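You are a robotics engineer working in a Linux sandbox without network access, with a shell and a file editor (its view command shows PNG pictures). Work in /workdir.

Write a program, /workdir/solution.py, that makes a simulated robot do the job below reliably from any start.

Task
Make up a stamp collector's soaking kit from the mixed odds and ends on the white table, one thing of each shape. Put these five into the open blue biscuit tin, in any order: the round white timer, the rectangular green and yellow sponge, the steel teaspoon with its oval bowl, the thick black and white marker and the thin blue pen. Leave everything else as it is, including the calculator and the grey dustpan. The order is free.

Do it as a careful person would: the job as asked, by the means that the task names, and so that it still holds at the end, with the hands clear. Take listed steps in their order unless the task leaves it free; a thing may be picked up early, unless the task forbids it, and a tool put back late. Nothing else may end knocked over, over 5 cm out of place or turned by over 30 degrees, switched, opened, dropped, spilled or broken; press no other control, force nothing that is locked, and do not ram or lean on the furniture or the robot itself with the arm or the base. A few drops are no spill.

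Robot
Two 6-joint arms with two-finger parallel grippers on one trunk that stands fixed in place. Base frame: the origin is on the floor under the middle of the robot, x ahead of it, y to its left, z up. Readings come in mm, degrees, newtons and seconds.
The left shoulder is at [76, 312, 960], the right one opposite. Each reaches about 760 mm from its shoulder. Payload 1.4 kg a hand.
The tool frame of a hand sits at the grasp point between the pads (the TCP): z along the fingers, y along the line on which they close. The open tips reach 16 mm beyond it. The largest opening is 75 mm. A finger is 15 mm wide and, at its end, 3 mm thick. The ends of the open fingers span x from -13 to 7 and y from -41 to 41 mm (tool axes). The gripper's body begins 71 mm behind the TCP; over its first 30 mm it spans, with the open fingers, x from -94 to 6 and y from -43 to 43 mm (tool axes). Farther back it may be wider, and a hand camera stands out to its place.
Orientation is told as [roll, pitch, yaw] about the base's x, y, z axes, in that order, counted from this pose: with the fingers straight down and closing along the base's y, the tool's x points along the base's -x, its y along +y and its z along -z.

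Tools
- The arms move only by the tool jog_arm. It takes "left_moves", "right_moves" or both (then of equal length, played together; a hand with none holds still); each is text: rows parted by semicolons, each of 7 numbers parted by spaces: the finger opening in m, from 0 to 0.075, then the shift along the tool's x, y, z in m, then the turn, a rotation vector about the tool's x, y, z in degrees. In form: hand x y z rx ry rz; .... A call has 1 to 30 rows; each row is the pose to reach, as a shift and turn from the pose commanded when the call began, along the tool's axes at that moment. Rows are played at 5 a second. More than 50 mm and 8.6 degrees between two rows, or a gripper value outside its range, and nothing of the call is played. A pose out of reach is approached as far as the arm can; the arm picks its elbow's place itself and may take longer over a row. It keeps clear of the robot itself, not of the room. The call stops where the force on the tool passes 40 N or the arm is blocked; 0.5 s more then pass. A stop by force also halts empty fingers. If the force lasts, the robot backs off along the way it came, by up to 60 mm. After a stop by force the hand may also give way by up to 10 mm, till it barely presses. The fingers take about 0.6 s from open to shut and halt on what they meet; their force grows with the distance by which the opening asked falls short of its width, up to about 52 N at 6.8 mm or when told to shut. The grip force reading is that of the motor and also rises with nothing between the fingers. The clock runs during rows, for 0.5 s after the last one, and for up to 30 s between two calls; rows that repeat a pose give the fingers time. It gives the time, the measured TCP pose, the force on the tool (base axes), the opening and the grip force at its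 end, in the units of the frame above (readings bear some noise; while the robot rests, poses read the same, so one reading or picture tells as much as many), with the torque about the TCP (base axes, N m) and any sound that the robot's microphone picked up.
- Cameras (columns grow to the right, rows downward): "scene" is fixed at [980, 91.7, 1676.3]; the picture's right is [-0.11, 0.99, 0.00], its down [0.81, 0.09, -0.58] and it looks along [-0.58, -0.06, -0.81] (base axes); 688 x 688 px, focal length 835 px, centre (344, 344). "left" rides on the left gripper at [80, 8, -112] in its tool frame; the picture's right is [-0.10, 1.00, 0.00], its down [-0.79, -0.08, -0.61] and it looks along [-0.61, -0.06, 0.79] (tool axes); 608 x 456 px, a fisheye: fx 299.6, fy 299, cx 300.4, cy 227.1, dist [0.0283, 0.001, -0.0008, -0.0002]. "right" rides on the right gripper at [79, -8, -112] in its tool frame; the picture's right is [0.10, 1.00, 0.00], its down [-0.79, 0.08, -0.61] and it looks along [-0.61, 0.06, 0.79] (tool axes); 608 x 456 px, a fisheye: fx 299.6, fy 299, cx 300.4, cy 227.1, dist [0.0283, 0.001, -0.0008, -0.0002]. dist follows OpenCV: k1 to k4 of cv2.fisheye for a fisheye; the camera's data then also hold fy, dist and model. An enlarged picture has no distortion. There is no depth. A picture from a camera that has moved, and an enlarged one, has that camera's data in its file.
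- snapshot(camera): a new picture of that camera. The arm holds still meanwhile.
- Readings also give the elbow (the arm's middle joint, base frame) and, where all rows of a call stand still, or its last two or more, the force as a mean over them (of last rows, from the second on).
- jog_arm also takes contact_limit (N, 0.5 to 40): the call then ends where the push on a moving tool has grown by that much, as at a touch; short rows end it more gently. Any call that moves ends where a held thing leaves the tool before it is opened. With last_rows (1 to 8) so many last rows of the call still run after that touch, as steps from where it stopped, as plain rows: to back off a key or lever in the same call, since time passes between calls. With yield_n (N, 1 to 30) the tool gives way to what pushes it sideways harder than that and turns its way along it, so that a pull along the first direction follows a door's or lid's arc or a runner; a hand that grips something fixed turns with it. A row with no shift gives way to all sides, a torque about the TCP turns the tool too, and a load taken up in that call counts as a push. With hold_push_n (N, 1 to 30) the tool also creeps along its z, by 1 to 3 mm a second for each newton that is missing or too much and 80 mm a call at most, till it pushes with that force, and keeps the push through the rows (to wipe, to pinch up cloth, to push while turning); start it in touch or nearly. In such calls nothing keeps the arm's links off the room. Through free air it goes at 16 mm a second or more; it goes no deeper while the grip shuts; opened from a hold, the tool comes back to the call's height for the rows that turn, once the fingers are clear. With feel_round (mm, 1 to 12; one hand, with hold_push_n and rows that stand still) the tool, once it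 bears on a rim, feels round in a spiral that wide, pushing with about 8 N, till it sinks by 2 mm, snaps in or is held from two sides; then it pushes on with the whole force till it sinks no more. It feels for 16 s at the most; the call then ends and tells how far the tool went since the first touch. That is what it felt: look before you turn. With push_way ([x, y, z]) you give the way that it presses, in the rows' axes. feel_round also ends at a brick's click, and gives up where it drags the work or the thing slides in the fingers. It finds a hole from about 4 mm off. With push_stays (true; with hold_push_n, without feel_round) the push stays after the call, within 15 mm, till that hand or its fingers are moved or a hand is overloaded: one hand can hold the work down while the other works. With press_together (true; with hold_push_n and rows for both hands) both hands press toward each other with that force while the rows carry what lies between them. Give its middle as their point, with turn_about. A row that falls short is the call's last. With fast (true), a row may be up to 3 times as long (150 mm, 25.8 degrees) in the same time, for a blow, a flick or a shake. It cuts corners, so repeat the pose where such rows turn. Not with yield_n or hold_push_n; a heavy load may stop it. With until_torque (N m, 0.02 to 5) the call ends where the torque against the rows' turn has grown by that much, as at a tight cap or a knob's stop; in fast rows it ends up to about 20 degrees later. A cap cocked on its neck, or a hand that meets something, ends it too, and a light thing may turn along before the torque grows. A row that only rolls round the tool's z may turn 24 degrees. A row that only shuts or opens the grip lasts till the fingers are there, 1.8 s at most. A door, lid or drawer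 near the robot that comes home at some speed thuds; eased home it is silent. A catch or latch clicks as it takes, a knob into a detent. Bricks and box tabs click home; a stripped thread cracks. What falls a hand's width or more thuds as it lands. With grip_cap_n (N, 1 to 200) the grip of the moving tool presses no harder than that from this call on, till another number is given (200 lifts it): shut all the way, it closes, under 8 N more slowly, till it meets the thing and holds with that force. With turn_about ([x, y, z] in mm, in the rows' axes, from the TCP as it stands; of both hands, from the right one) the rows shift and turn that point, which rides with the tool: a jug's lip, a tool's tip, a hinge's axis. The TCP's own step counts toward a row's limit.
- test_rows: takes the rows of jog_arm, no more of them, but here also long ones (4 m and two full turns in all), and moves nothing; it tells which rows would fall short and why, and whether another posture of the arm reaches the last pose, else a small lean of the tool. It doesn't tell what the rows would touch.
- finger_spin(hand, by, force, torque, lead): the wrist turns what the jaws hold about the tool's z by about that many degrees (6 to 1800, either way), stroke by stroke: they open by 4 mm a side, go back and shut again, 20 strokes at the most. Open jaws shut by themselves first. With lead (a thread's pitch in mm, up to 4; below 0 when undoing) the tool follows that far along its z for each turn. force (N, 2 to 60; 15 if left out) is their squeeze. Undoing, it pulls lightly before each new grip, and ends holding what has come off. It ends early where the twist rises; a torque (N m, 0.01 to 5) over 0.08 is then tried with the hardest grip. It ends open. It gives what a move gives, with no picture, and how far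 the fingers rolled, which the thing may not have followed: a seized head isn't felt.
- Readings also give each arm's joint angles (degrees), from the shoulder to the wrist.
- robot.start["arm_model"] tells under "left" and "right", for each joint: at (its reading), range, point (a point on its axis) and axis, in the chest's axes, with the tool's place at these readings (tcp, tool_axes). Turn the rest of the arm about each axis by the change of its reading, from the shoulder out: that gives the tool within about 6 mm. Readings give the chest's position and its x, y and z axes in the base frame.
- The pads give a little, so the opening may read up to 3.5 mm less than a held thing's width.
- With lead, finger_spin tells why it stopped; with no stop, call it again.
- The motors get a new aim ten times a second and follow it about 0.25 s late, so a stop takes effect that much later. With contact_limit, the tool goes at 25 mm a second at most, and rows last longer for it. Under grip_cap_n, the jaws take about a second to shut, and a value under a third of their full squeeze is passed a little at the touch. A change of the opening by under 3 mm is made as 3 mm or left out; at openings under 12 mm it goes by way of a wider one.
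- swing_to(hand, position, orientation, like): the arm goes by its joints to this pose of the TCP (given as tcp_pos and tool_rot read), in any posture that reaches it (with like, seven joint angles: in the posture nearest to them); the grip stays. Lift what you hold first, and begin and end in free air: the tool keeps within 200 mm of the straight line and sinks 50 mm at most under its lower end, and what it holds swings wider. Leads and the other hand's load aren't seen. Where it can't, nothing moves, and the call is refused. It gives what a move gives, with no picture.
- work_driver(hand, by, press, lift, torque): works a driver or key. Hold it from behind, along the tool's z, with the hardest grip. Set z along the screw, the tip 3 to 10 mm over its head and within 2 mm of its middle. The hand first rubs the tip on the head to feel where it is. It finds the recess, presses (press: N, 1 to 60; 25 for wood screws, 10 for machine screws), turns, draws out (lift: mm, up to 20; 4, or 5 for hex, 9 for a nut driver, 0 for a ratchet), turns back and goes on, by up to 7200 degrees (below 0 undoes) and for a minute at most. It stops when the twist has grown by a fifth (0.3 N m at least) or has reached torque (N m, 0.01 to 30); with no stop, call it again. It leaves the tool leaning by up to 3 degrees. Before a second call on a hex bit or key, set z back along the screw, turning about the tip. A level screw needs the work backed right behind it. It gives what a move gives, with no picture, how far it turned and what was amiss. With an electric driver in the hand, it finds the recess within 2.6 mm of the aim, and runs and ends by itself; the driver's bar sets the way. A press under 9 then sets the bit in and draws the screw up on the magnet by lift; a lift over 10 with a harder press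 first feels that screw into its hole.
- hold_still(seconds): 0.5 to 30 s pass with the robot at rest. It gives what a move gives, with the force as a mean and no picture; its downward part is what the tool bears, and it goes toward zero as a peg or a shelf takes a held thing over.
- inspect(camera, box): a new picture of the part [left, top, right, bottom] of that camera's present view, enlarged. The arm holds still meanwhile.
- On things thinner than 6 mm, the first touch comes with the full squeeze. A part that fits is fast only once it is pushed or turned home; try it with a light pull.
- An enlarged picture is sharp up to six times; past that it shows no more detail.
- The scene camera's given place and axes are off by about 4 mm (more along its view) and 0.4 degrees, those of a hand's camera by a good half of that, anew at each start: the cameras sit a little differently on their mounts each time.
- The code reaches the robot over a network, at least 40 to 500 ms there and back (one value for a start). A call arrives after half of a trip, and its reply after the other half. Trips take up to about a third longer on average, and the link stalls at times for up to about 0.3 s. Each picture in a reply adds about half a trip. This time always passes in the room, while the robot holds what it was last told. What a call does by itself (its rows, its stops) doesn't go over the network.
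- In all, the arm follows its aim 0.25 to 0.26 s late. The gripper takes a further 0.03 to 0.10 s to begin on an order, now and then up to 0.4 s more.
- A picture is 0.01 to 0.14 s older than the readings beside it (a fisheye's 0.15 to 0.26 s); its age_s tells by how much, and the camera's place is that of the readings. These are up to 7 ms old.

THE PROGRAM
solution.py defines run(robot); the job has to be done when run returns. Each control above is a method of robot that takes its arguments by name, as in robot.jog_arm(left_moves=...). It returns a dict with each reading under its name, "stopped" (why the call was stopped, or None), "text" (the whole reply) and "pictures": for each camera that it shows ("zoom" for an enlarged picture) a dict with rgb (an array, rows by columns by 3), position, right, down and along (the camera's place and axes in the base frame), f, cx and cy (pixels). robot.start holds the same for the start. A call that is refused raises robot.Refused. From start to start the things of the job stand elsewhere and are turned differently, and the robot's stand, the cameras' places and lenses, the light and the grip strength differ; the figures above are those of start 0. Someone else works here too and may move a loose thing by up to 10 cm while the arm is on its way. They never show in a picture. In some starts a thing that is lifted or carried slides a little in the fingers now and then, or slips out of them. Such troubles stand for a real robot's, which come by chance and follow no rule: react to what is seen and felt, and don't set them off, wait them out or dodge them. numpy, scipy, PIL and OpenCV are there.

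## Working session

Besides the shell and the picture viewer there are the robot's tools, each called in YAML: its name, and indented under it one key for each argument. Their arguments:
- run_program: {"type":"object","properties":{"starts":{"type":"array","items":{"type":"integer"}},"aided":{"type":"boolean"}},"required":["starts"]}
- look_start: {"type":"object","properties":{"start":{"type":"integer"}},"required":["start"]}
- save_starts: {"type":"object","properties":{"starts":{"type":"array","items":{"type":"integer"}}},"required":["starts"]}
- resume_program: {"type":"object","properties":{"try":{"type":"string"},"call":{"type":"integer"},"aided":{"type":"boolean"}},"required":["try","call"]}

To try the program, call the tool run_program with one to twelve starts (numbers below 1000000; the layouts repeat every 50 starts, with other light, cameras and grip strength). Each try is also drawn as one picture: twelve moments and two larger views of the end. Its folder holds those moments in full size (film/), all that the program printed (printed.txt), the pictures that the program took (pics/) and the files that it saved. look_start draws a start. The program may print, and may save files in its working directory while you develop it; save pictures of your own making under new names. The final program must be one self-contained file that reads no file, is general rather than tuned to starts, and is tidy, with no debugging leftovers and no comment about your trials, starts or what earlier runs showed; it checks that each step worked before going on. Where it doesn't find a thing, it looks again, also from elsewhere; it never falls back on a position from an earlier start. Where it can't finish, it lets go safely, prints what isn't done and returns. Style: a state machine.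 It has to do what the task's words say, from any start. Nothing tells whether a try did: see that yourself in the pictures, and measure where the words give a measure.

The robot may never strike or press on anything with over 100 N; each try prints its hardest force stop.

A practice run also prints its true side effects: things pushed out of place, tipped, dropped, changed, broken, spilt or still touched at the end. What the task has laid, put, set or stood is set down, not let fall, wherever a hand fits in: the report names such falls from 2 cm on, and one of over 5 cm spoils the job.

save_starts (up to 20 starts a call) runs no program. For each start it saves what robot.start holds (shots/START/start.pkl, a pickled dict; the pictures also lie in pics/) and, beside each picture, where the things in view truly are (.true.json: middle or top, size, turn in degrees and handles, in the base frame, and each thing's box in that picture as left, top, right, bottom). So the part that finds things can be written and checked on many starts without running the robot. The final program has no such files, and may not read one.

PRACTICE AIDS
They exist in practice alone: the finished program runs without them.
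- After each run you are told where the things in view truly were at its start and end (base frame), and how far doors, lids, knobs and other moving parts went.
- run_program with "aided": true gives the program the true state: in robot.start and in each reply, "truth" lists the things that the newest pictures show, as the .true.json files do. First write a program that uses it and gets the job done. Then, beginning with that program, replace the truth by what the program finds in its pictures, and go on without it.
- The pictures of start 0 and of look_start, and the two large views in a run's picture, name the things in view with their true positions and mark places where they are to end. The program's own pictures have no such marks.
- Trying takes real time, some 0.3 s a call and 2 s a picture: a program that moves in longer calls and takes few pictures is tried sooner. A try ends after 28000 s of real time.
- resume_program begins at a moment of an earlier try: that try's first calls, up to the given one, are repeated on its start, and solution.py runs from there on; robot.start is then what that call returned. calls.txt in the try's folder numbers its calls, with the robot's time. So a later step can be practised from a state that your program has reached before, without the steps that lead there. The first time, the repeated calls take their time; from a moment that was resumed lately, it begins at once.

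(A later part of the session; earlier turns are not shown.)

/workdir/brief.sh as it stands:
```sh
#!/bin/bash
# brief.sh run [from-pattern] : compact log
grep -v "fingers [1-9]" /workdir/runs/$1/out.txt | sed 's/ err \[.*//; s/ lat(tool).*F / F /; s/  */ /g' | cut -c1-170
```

View /workdir/runs/048_start45/film.png

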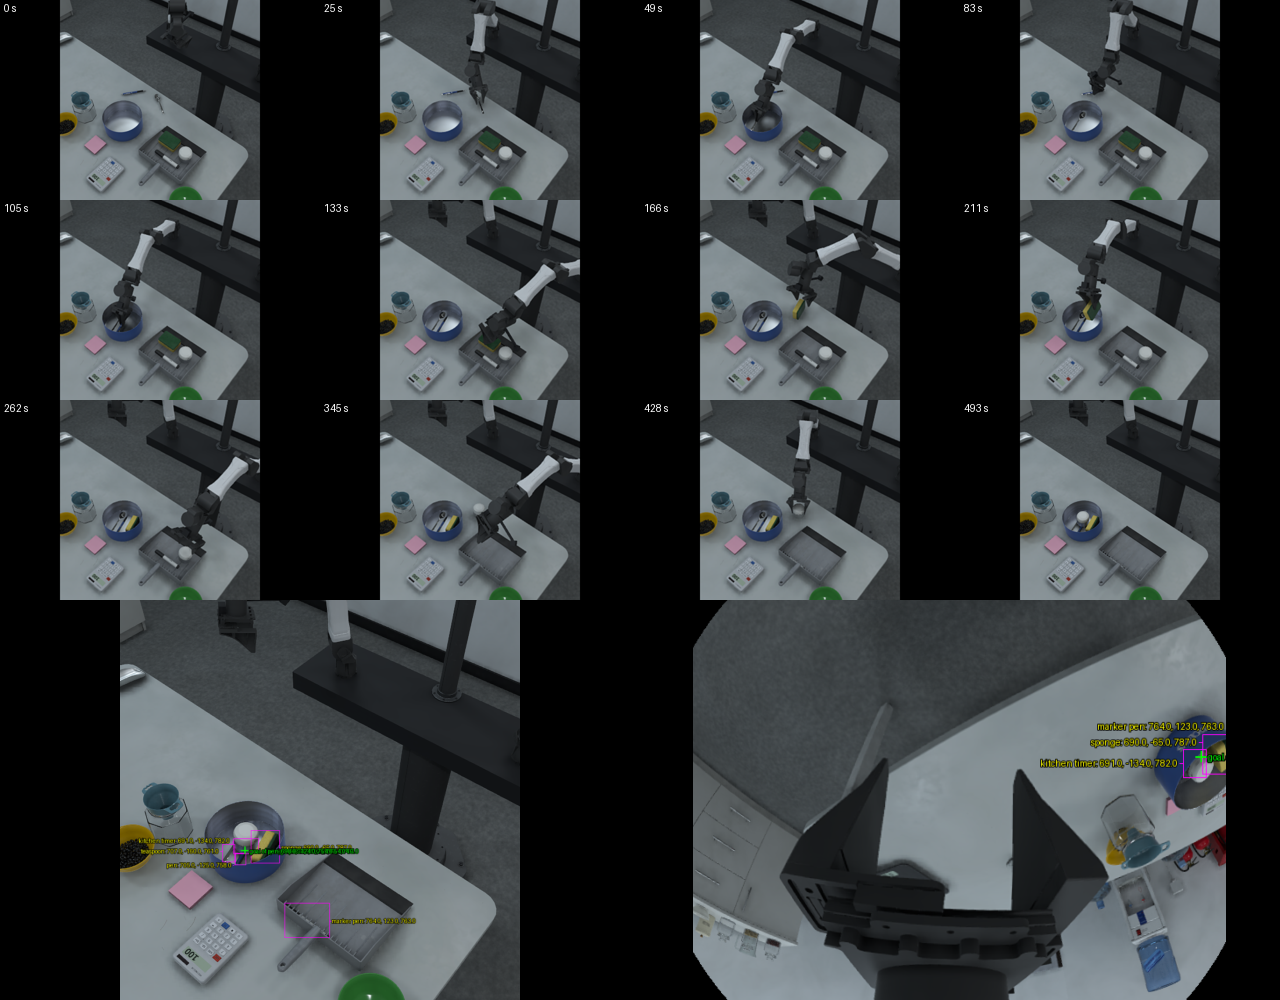

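```bash
cd /workdir && cp solution.py final_048.py && python3 - <<'PY'
from PIL import Image, ImageDraw
import glob
m=Image.new('RGB',(1500,1140))
for i,s in enumerate((40,41,42,43,44,46,47,48,49)):
    f=sorted(glob.glob(f'runs/048_start{s}/pics/*_scene.png'))[-1]
    im=Image.open(f).crop((60,260,620,686)).resize((500,380),Image.LANCZOS); ImageDraw.Draw(im).text((5,5),str(s),fill=(255,255,0))
    m.paste(im,((i%3)*500,(i//3)*380))
m.save('pics/ends048.png')
PY
./brief.sh 047_start87 | grep -B14 -A26 "not held" | cut -c1-190; grep -l "not held" runs/0[234]*/printed.txt | while read f; do echo $f $(grep "not held" $f); done
```

```text
 look#24 right +bisc0.92/0.5 +spon0.88/0.5 +time0.99/1.0 +mark0.80/0.8 +pen0.50/0.5 +dust0.53/0.6 +teas0.63/0.4
[164] CHOOSE sponge
 travel miss [-0.5 1.1 -0. -2.5 1.2 -2.8] goal post [-40. 300. 230. 10. 0. 0.] slack 36 now [-40. 301. 233. 11. 1. 0.] J [-40.5, 4.1, 0.0, 90.1, 75.2, 88.9, -0.2]
 grip marker left cost 7.0 RELAY xyz [710. 169. 773.] post [ 37. -1. -78.] slack 14 bank 36 open 38 standoff 0
[165] APPROACH marker
 travel miss [ 0. 0.1 0.4 0.2 2.1 -2.3] goal post [-15. 563. 46. 38. -2. -76.] slack 4 now [-15. 563. 48. 38. -2. -76.] J [14.8, 68.2, 0.0, 33.9, 39.8, 88.1, -76.1]
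 look#25 left +bisc0.68/0.4 -time1.00/1.0 +mark0.91/1.0 +dust0.78/0.6
[168] AIM marker
 lower 17/0 14/16 5/15 9/13 8/9 5/6 4/4 5/4 3/2 -> left -1.5 F [8.0, -0.8, 0.1] at [711. 167. 799.]
 look#26 left +time0.97/1.0 +mark0.82/0.8 +dust0.87/0.5
[178] GRIP marker
 lower 13/9 -0/4 4/4 2/4 1/4 -0/4 -> left 4.2 F [1.4, 0.0, 2.9] at [713. 168. 778.]
 fingers 0.0 -> 0.0 force 28.6 moved [-4.3 0.9 -9.2]
[187] LIFT marker
!! lift, marker: not held: the fingers stand at 0 mm
[187] RECOVER marker
 fingers 0.0 -> 0.0 force 28.5 moved [0. 0. 0.]
 reloc marker [756. 168. 753.] was None 0.96/1.0 zoom
 look#27 left +bisc0.69/0.5 +time0.98/1.0 +dust0.83/0.7 +mark0.96/1.0
[194] CHOOSE marker
 grip timer left cost 0.4 RELAY xyz [653. 227. 776.] post [34. 0. 0.] slack 33 bank 0 open 75 standoff 0
[194] APPROACH timer
 travel miss [ 0.2 0. 0.5 -1.2 2.9 -0.3] goal post [ -6. 533. 61. 34. -1. 1.] slack 24 now [ -6. 535. 61. 34. -2. 1.] J [6.2, 57.2, 0.0, 51.2, 37.5, 88.2, 0.6]
 look#28 left +bisc0.77/0.7 +time0.93/1.0 +mark0.59/0.5 +dust0.72/0.8
[196] AIM timer
 lower 0/6 2/5 2/4 -1/4 5/4 -0/4 13/4 -> left -7.3 F [4.6, 0.6, 0.4] at [651. 227. 833.]
 look#29 left +bisc0.73/0.6 +time0.96/1.0 +mark0.70/0.4 +dust0.70/0.7
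[204] GRIP timer
 lower 7/16 17/16 14/14 9/8 4/5 6/4 4/3 -> left -1.5 F [-11.8, 1.3, 1.6] at [651. 227. 774.]
 fingers 0.0 -> 61.1 force 30.6 moved [ 1.1 0.3 -0.3]
[212] LIFT timer
 held [ 0.1 2. -0.1 0.5 -0. 0.6] match 0.81 shown 0.62 n 7 gap 61.1
 look#30 left +bisc0.75/0.6 -mark0.55/0.3 +dust0.98/0.5
[215] CARRY timer
 travel miss [-0.2 0.1 -0.4 1.5 -0.4 2.1] goal post [-40. 518. 18. 24. 27. 47.] slack 36 now [-40. 517. 16. 24. 27. 48.] J [40.1, 57.3, 0.0, 60.1, 38.7, 117.3, 47.8]
 held [0. 0. 0. 0. 0. 0.] match 0.58 shown 0.62 n 7 gap 61.1
 look#31 left +bisc0.84/0.3 -mark0.48/0.4 +dust0.85/0.5
 place cost 0.2 fall 0 RELAY xyz [519. -27. 773.] post [24. 28. 46.] slack 44
[219] SET_DOWN timer
 lower 13/16 13/11 4/6 4/4 5/4 0/4 0/4 -> left 1.2 F [6.7, -7.3, 1.5] at [521. -29. 774.]
[228] VERIFY timer
runs/020_start120/printed.txt grip, marker: not held: the fingers stand at 0 mm
runs/029_start117/printed.txt grip, marker: not held: the fingers stand at 0 mm grip, marker: not held: the fingers stand at 28 mm grip, marker: not held: the fingers stand at 27 mm grip, marker: not held: the fingers stand at 26 mm
runs/031_start117/printed.txt lift, marker: not held: the fingers stand at 0 mm
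runs/034_start205/printed.txt lift, marker: not held: the fingers stand at 0 mm
runs/037_start117/printed.txt lift, marker: not held: the fingers stand at 0 mm lift, marker: not held: the fingers stand at 0 mm
runs/047_start87/printed.txt lift, marker: not held: the fingers stand at 0 mm
runs/048_start42/printed.txt lift, marker: not held: the fingers stand at 0 mm
runs/048_start45/printed.txt lift, marker: not held: the fingers stand at 0 mm
```

View /workdir/pics/ends048.png

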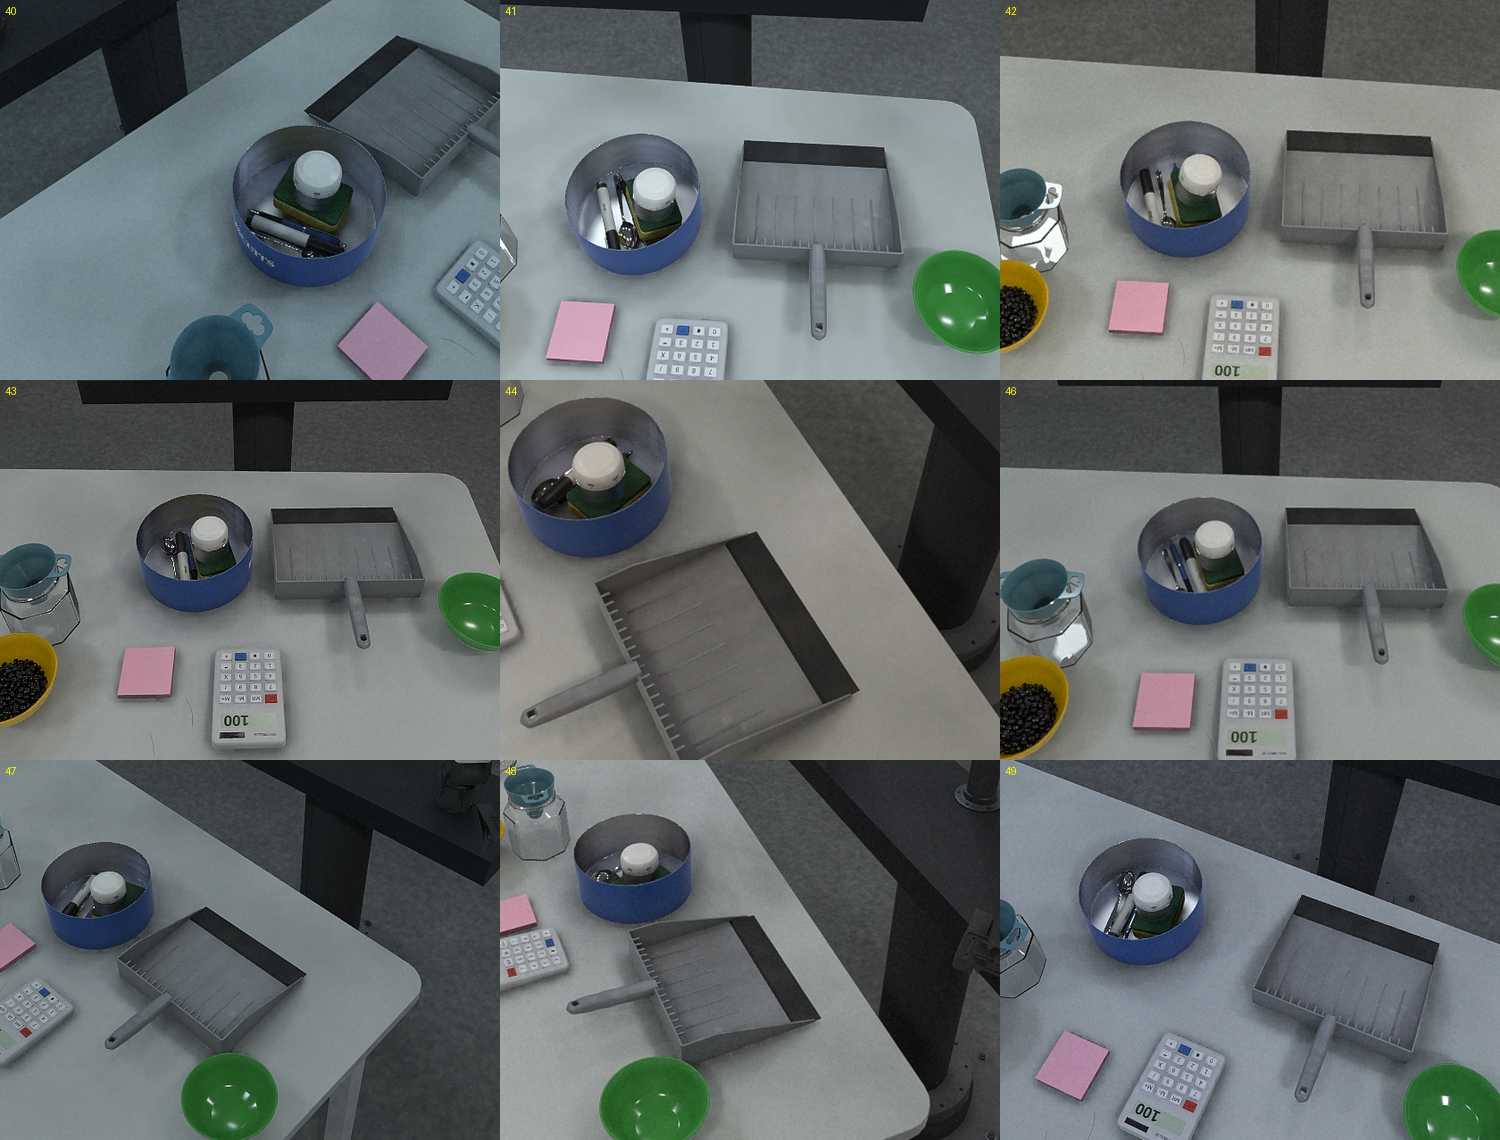

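```bash
cd /workdir && cmp solution.py final_048.py && echo same && wc -l solution.py src/*.py && ls
```

```text
same
  1658 solution.py
    92 src/a_geom.py
    83 src/b_shapes.py
   253 src/c_vision.py
   108 src/d_body.py
   306 src/e_world.py
   250 src/f_plan.py
   205 src/g_arm.py
   357 src/h_job.py
  3312 total
ba.pkl
ba.py
brief.sh
build.sh
cal2.py
crop.py
debug.py
debug_old.py
dev0.py
errs.pkl
errs.py
exp_cling.py
exp_creep.py
final_043.py
final_048.py
fing.py
fing2.py
fing3.py
geo.py
geo2.py
handerr.py
lib.py
mk_resume.py
mont.py
p.py
p_h.py
p_tidy.py
patch.py
pics
replay.py
runs
shots
solution.py
src
src_bak_029
src_bak_032
src_bak_034
src_bak_042
src_bak_047
src_v1
src_v2
src_v3
start0
stat_aim.py
stat_app.py
stat_edge.py
stat_held.py
stat_roll.py
t.py
t1.py
t2.py
t3.py
t87.py
t_corner.py
t_edge.py
t_flip.py
t_fun.py
t_fun2.py
t_hover.py
t_pen.py
t_pl.py
t_snag.py
t_sweep.py
tab.py
test_false.py
test_held.py
test_held2.py
test_held3.py
test_plan.py
test_scene.py
test_spoon.py
test_world.py
truecam.py
v1.py
v2.py
v3.py
v4.py
x_fun.py
x_stop.py
x_stop2.py
x_stop3.py
z1.py
z2.py
```

```bash
cd /workdir && cat src/h_job.py
```

```text
# ---------------------------------------------------------------- the job

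FAILURES_PER_THING, FAILURES_IN_ALL, INSPECTIONS = 8, 30, 3
DETOUR = 7.0  # the cost of taking a thing out of its turn
# Where a hand looks from in a search: its side, then the wrist's bearing and distance from the shoulder.
LOOKOUTS = (("right", 28, 290), ("right", 20, 450), ("right", -15, 360), ("left", -20, 420), ("left", -42, 300),
            ("right", 48, 380), ("left", 0, 330))
HIGH_LOOKOUT = ("right", -5, 430, 230, 20)  # with the wrist's height and the hand's tilt


class State(Enum):
    SURVEY = auto()
    CHOOSE = auto()
    SEARCH = auto()
    APPROACH = auto()
    AIM = auto()
    REACH_IN = auto()
    GRIP = auto()
    LIFT = auto()
    CARRY = auto()
    SET_DOWN = auto()
    SHED = auto()
    VERIFY = auto()
    RECOVER = auto()
    INSPECT = auto()
    GIVE_UP = auto()
    REPORT = auto()
    DONE = auto()


class Goal(Enum):
    """Where a held thing is to be laid."""
    TIN = auto()
    RELAY = auto()
    BACK = auto()


class Job:
    """The state machine. Each state is the method of its name, which gives the next state."""

    def __init__(self, robot):
        self.robot, self.world = robot, World()
        self.scene = SceneCamera(robot, self.world)
        self.arms = {side: Arm(robot, side, self.world) for side in SHOULDERS}
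        self.arm, self.thing = self.arms["right"], KIT[0]
        self.chosen_grip = self.place = self.hover_height = None
        self.goals = []  # the goals left to try for the thing in hand, the next one first
        self.hard_to_see = set()  # the things that the hand's camera has missed or misread from close by
        self.failures, self.relays, self.inspections = Counter(), Counter(), 0

    def run(self):
        state = State.SURVEY
        while state is not State.DONE:
            try:
                state = getattr(self, state.name.lower())()
            except Exception as trouble:  # a failed step, a refused call or a fault: the hand draws back in any case
                print(f"{state.name.lower()}, {self.thing.name}: {trouble}")
                self.failures[self.thing] += 1
                if state is State.GIVE_UP:
                    state = State.REPORT
                else:
                    state = State.RECOVER if self.failures.total() < FAILURES_IN_ALL else State.GIVE_UP

    # -- helpers

    @property
    def form(self):
        return self.world.form[self.thing]

    def unknown(self):
        return [thing for thing in SHAPES if thing not in self.world.at]

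    def lost(self):
        """The things that might have fallen into the tin."""
        return self.world.touched.intersection(self.unknown())

    def in_the_way(self, thing):
        """A sponge that stands on edge in the middle of the tin leaves no room for the timer."""
        world = self.world
        upright = world.packed(thing) and world.form[thing] is SPONGE_ON_EDGE
        return upright and not world.packed(TIMER) and separation(world.at[thing], world.at[TIN])[0] < 40

    def take_arm(self, side):
        for other in self.arms.values():
            if other.side != side:
                other.park()
        self.arm = self.arms[side]

    def park_arms(self):
        for arm in self.arms.values():
            arm.park()

    def go_to_lookout(self, side, azimuth, distance, height=130, tilt=28):
        self.take_arm(side)
        self.arm.travel(tool_in(side, np.array([azimuth, distance, height, tilt, 0.0, 0.0])))

    def check_load(self):
        if not self.arm.holds(self.form):
            raise Trouble(f"not held: the fingers stand at {self.arm.gap:.0f} mm")

    def come_down(self, tool, overrun, tolerance):
        left_over = self.arm.lower(tool, overrun)
        if left_over > tolerance:
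            raise Trouble(f"the hand met something {left_over:.0f} mm early")

    def vantage(self):
        clearance = 26.0 + 20 * min(self.failures[self.thing], 2)
        return self.arm.vantage_over(self.chosen_grip.entry, self.world.at[self.thing][:3, 3], clearance)

    def place_for_load(self):
        goal, arm = self.goals[0], self.arm
        if goal is Goal.BACK:
            return Place(0.0, self.chosen_grip.tool, self.chosen_grip.tool @ arm.held, 0.0)
        return plan_place(self.world, arm.side, self.thing, arm.held, goal is Goal.TIN)

    # -- states

    def survey(self):
        """Finds the things in the pictures of the start."""
        pictures = self.robot.start["pictures"]
        self.scene.look([thing for thing in SHAPES if thing is not SPOON], picture=pictures["scene"])
        for side in ("right", "left"):
            self.arms[side].look(self.unknown(), picture=pictures[side])
        if FUNNEL not in self.world.at:  # it is tall enough to be in the hand's way
            self.go_to_lookout(*HIGH_LOOKOUT)
            self.arm.look(self.unknown())
        return State.CHOOSE

    def choose(self):
        """Picks the next thing, the hand and the grip. A thing that is hard to grip waits for those around it."""
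        pending = [thing for thing in KIT if (not self.world.packed(thing) or self.in_the_way(thing))
                   and self.failures[thing] < FAILURES_PER_THING]
        if not pending:
            return State.INSPECT
        pending.sort(key=lambda thing: (thing is TIMER, self.failures[thing] // 4))
        self.thing = pending[0]
        if self.thing not in self.world.at or TIN not in self.world.at:
            return State.SEARCH
        best, best_cost = None, np.inf
        for thing in pending:
            detour = DETOUR * (thing is not pending[0])
            if thing in self.world.at and detour < best_cost:
                tin_allowed = thing is not TIMER or len(pending) == 1  # it would be in the hand's way there
                move = plan_move(self.world, thing, tin_allowed, self.relays[thing] <= self.failures[thing])
                if move and move.grip.cost + detour < best_cost:
                    self.thing, best, best_cost = thing, move, move.grip.cost + detour
        if best is None:
            del self.world.at[self.thing]
            raise Trouble("no way to grip it and to lay it down")
        self.chosen_grip = best.grip
        self.goals = [Goal.TIN, Goal.TIN] * best.to_tin + [Goal.RELAY, Goal.RELAY, Goal.BACK]
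        self.take_arm(best.grip.side)
        return State.APPROACH

    def search(self):
        """Looks for the thing and the tin with the fixed camera, then with the hands from one place after another."""
        def found_by(camera):
            camera.look(self.unknown(), self.lost())
            return self.thing in self.world.at and TIN in self.world.at

        self.park_arms()
        if found_by(self.scene):
            return State.CHOOSE
        for lookout in LOOKOUTS:
            self.go_to_lookout(*lookout)
            if found_by(self.arm):
                return State.CHOOSE
        self.failures[self.thing] += 2
        raise Trouble("not found")

    def approach(self):
        """Hovers over the thing until the hand's own picture puts it right under the grip."""
        arm, thing = self.arm, self.thing
        for _ in range(4):
            arm.travel(self.vantage())
            if thing not in arm.look([thing]):
                del self.world.at[thing]
                raise Trouble("not where it was")
            before = self.chosen_grip
            alike = [grip for grip in grips(self.world, arm.side, thing) if np.allclose(grip.held, before.held)]
            if not alike:
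                return State.CHOOSE
            self.chosen_grip = min(alike, key=lambda grip: grip.cost + separation(grip.tool, before.tool)[1] / 8)
            if self.chosen_grip.cost > before.cost + 4:
                return State.CHOOSE
            if arm.is_over(self.vantage(), 22, 8):
                return State.AIM
        raise Trouble("the hand doesn't settle over it")

    def aim(self):
        """Comes down until the fingertips are just above the thing, and centres them on it by another picture."""
        arm, thing, form = self.arm, self.thing, self.form
        self.hover_height = arm.tool[2, 3]
        self.world.touched.add(thing)
        arm.opening = self.chosen_grip.opening
        headroom = (form.size[2] + 9 - HANDLING[form].tips) * UP
        self.come_down(shifted(self.chosen_grip.entry, headroom), 0.0, 9.0)
        for _ in range(3):
            before = self.world.at[thing]
            seen = thing in arm.look([thing])
            aside, turned = separation(before, self.world.at[thing])
            if self.form is not form or aside > 20:
                raise Trouble("it has moved")
            if (not seen or (form.period and turned > 10)) and thing not in self.hard_to_see:
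                self.hard_to_see.add(thing)
                raise Trouble("it isn't seen as it was from above")
            tool = shifted(self.chosen_grip.tool, (self.world.at[thing] - before)[:3, 3] * [1, 1, 0])
            self.chosen_grip = self.chosen_grip._replace(tool=tool)
            entry = self.chosen_grip.entry
            if abs((arm.tool - entry)[:2, 3] @ entry[:2, 1]) < (arm.opening - HANDLING[form].width) / 6:
                break
            arm.glide(shifted(entry, headroom), 5.0)
        return State.REACH_IN if self.chosen_grip.standoff else State.GRIP

    def reach_in(self):
        """Takes a thing out of a corner: the fingers go in lengthwise, deeper as they narrow, and out the same way."""
        arm, grip, handling = self.arm, self.chosen_grip, HANDLING[self.form]
        back = -grip.tool[:3, 2]
        self.come_down(shifted(grip.entry, 6 * UP), 0.0, 9.0)
        arm.lower(shifted(grip.tool, 6 * UP), 0.0, back)
        arm.set_fingers(handling.width + 4)
        arm.lower(arm.tool, 10.0, back)
        self.world.take_away(self.thing)
        self.world.loosen(PAN, JOSTLED)
        arm.set_fingers(0.0, grip_cap_n=handling.force)
        outside = shifted(arm.tool, grip.standoff * back)
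        for _ in range(2):
            arm.glide(outside, 7.0)
        return State.LIFT

    def grip(self):
        """Comes down around the thing and shuts the fingers."""
        arm, grip, handling = self.arm, self.chosen_grip, HANDLING[self.form]
        lower_finger = (grip.opening - handling.width) / 2 * abs(grip.tool[2, 1])
        self.come_down(grip.tool, 0.0 if handling.tips else 4.0, 9.0 + lower_finger)
        if lower_finger > handling.tips + 2:  # it has met the ground early, and rises as the fingers close
            arm.set_fingers(handling.width + 9)
            arm.glide(shifted(grip.tool, -3 * UP))
        self.world.take_away(self.thing)
        arm.set_fingers(0.0, grip_cap_n=handling.force)
        return State.LIFT

    def lift(self):
        """Lifts the thing and looks how it lies in the hand."""
        arm = self.arm
        self.check_load()
        arm.load, arm.held = self.form, self.chosen_grip.held
        arm.rise(self.hover_height)
        self.check_load()
        arm.look()
        return State.CARRY

    def carry(self):
        """Hovers over the place until the hand's own picture puts it right under the thing."""
        arm, checked = self.arm, False
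        for _ in range(5):
            self.place = self.place_for_load()
            if not np.isfinite(self.place.cost):
                raise Trouble("no place for it")
            if checked and arm.is_over(self.place.tool, 25, 15):
                return State.SET_DOWN
            arm.travel(arm.hover_over(self.place.tool, 24.0))
            self.check_load()
            needed = {TIN} if self.goals[0] is Goal.TIN else set()
            checked = needed <= arm.look(needed)
            if not checked:
                self.scene.look(needed)
        raise Trouble("the hand doesn't settle over its place")

    def set_down(self):
        """Lowers the thing until it rests, and lets go."""
        arm, place = self.arm, self.place
        self.hover_height = arm.tool[2, 3]
        last_try = self.goals.count(self.goals[0]) == 1
        tolerance = np.clip(HIGHEST_FALL - place.fall, 4, np.inf if last_try else 10)
        self.come_down(place.tool, 7.0 if place.fall < 3 else 0.0, tolerance)
        self.check_load()
        at = arm.tool @ arm.held
        arm.let_go(self.form)
        if self.goals[0] is Goal.RELAY:  # a finger that brushed it on the way up could set it rolling
            arm.set_fingers(FULL_OPENING)
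        self.world.put(self.thing, flat_pose(*at[:2, 3], place.at[2, 3], yaw_of(at)), JUST_LAID)
        return State.SHED if self.thing is SPONGE else State.VERIFY

    def shed(self):
        """Lifts the fingertips just clear of a soft thing. If it has caught on one of them, it is lowered again."""
        arm, low = self.arm, self.arm.tool
        rise = self.place.at[2, 3] + self.form.size[2] + 24 - arm.tips[:, 2].min()
        if self.goals[0] is Goal.TIN:  # the camera has to see over the rim
            rise = max(rise, TABLE + TIN.size[2] + 18 - (low @ arm.mount)[2, 3])
        for _ in range(5):
            arm.ease_up(low[2, 3] + rise)
            if not self.world.hangs(arm.shot(), self.thing, arm.tips):
                return State.VERIFY
            arm.lower(low, 0.0)
        raise Trouble("it hangs on a finger")

    def verify(self):
        """Draws back and looks whether the thing lies where it was laid. If not in the tin, it is sought outside."""
        self.arm.withdraw(self.hover_height)
        if self.goals[0] is not Goal.TIN:
            self.relays[self.thing] += 1
            self.arm.look([self.thing])
        elif self.thing not in self.arm.look(in_tin=self.world.contents()):
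            self.scene.look([self.thing])
        if self.in_the_way(self.thing):
            raise Trouble("it stands on edge")
        return State.CHOOSE

    def recover(self):
        """Goes on to the next goal with a thing that is still held; else draws back and looks for it."""
        arm, thing = self.arm, self.thing
        arm.set_fingers(arm.opening)
        if arm.load and arm.holds(arm.load):
            self.goals.pop(0)
            return State.CARRY if self.goals else State.GIVE_UP
        if self.chosen_grip:
            self.world.failed_grips.append(self.chosen_grip.tool)
        arm.let_go(self.form)
        arm.withdraw(TABLE + 140)
        self.world.loosen(PAN, JOSTLED)
        if thing not in self.world.at or not self.world.packed(thing):
            arm.look([thing], self.world.touched & {thing})
        return State.CHOOSE

    def inspect(self):
        """Takes the hands away and makes sure that nothing of the kit lies outside the tin."""
        packed = self.world.contents()
        self.go_to_lookout(*LOOKOUTS[0])
        self.arm.look(KIT)
        self.park_arms()
        self.scene.look((TIN, *KIT), self.lost())
        self.inspections += 1
        strayed = not set(packed) <= set(self.world.contents())
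        return State.CHOOSE if strayed and self.inspections < INSPECTIONS else State.REPORT

    def give_up(self):
        """Lowers what is still held onto whatever is below it, and takes the hands away."""
        arm = self.arm
        if arm.load:
            lowest = apply(arm.tool, arm.points())[:, 2].min()
            arm.lower(shifted(arm.tool, (TABLE - lowest) * UP), 22.0)
        arm.let_go(self.form)
        arm.withdraw(TABLE + 140)
        self.park_arms()
        return State.REPORT

    def report(self):
        missing = [thing.name for thing in KIT if not self.world.packed(thing)]
        print("Not in the tin: " + ", ".join(missing) if missing else "All five things are in the tin.")
        return State.DONE


def run(robot):
    Job(robot).run()
```

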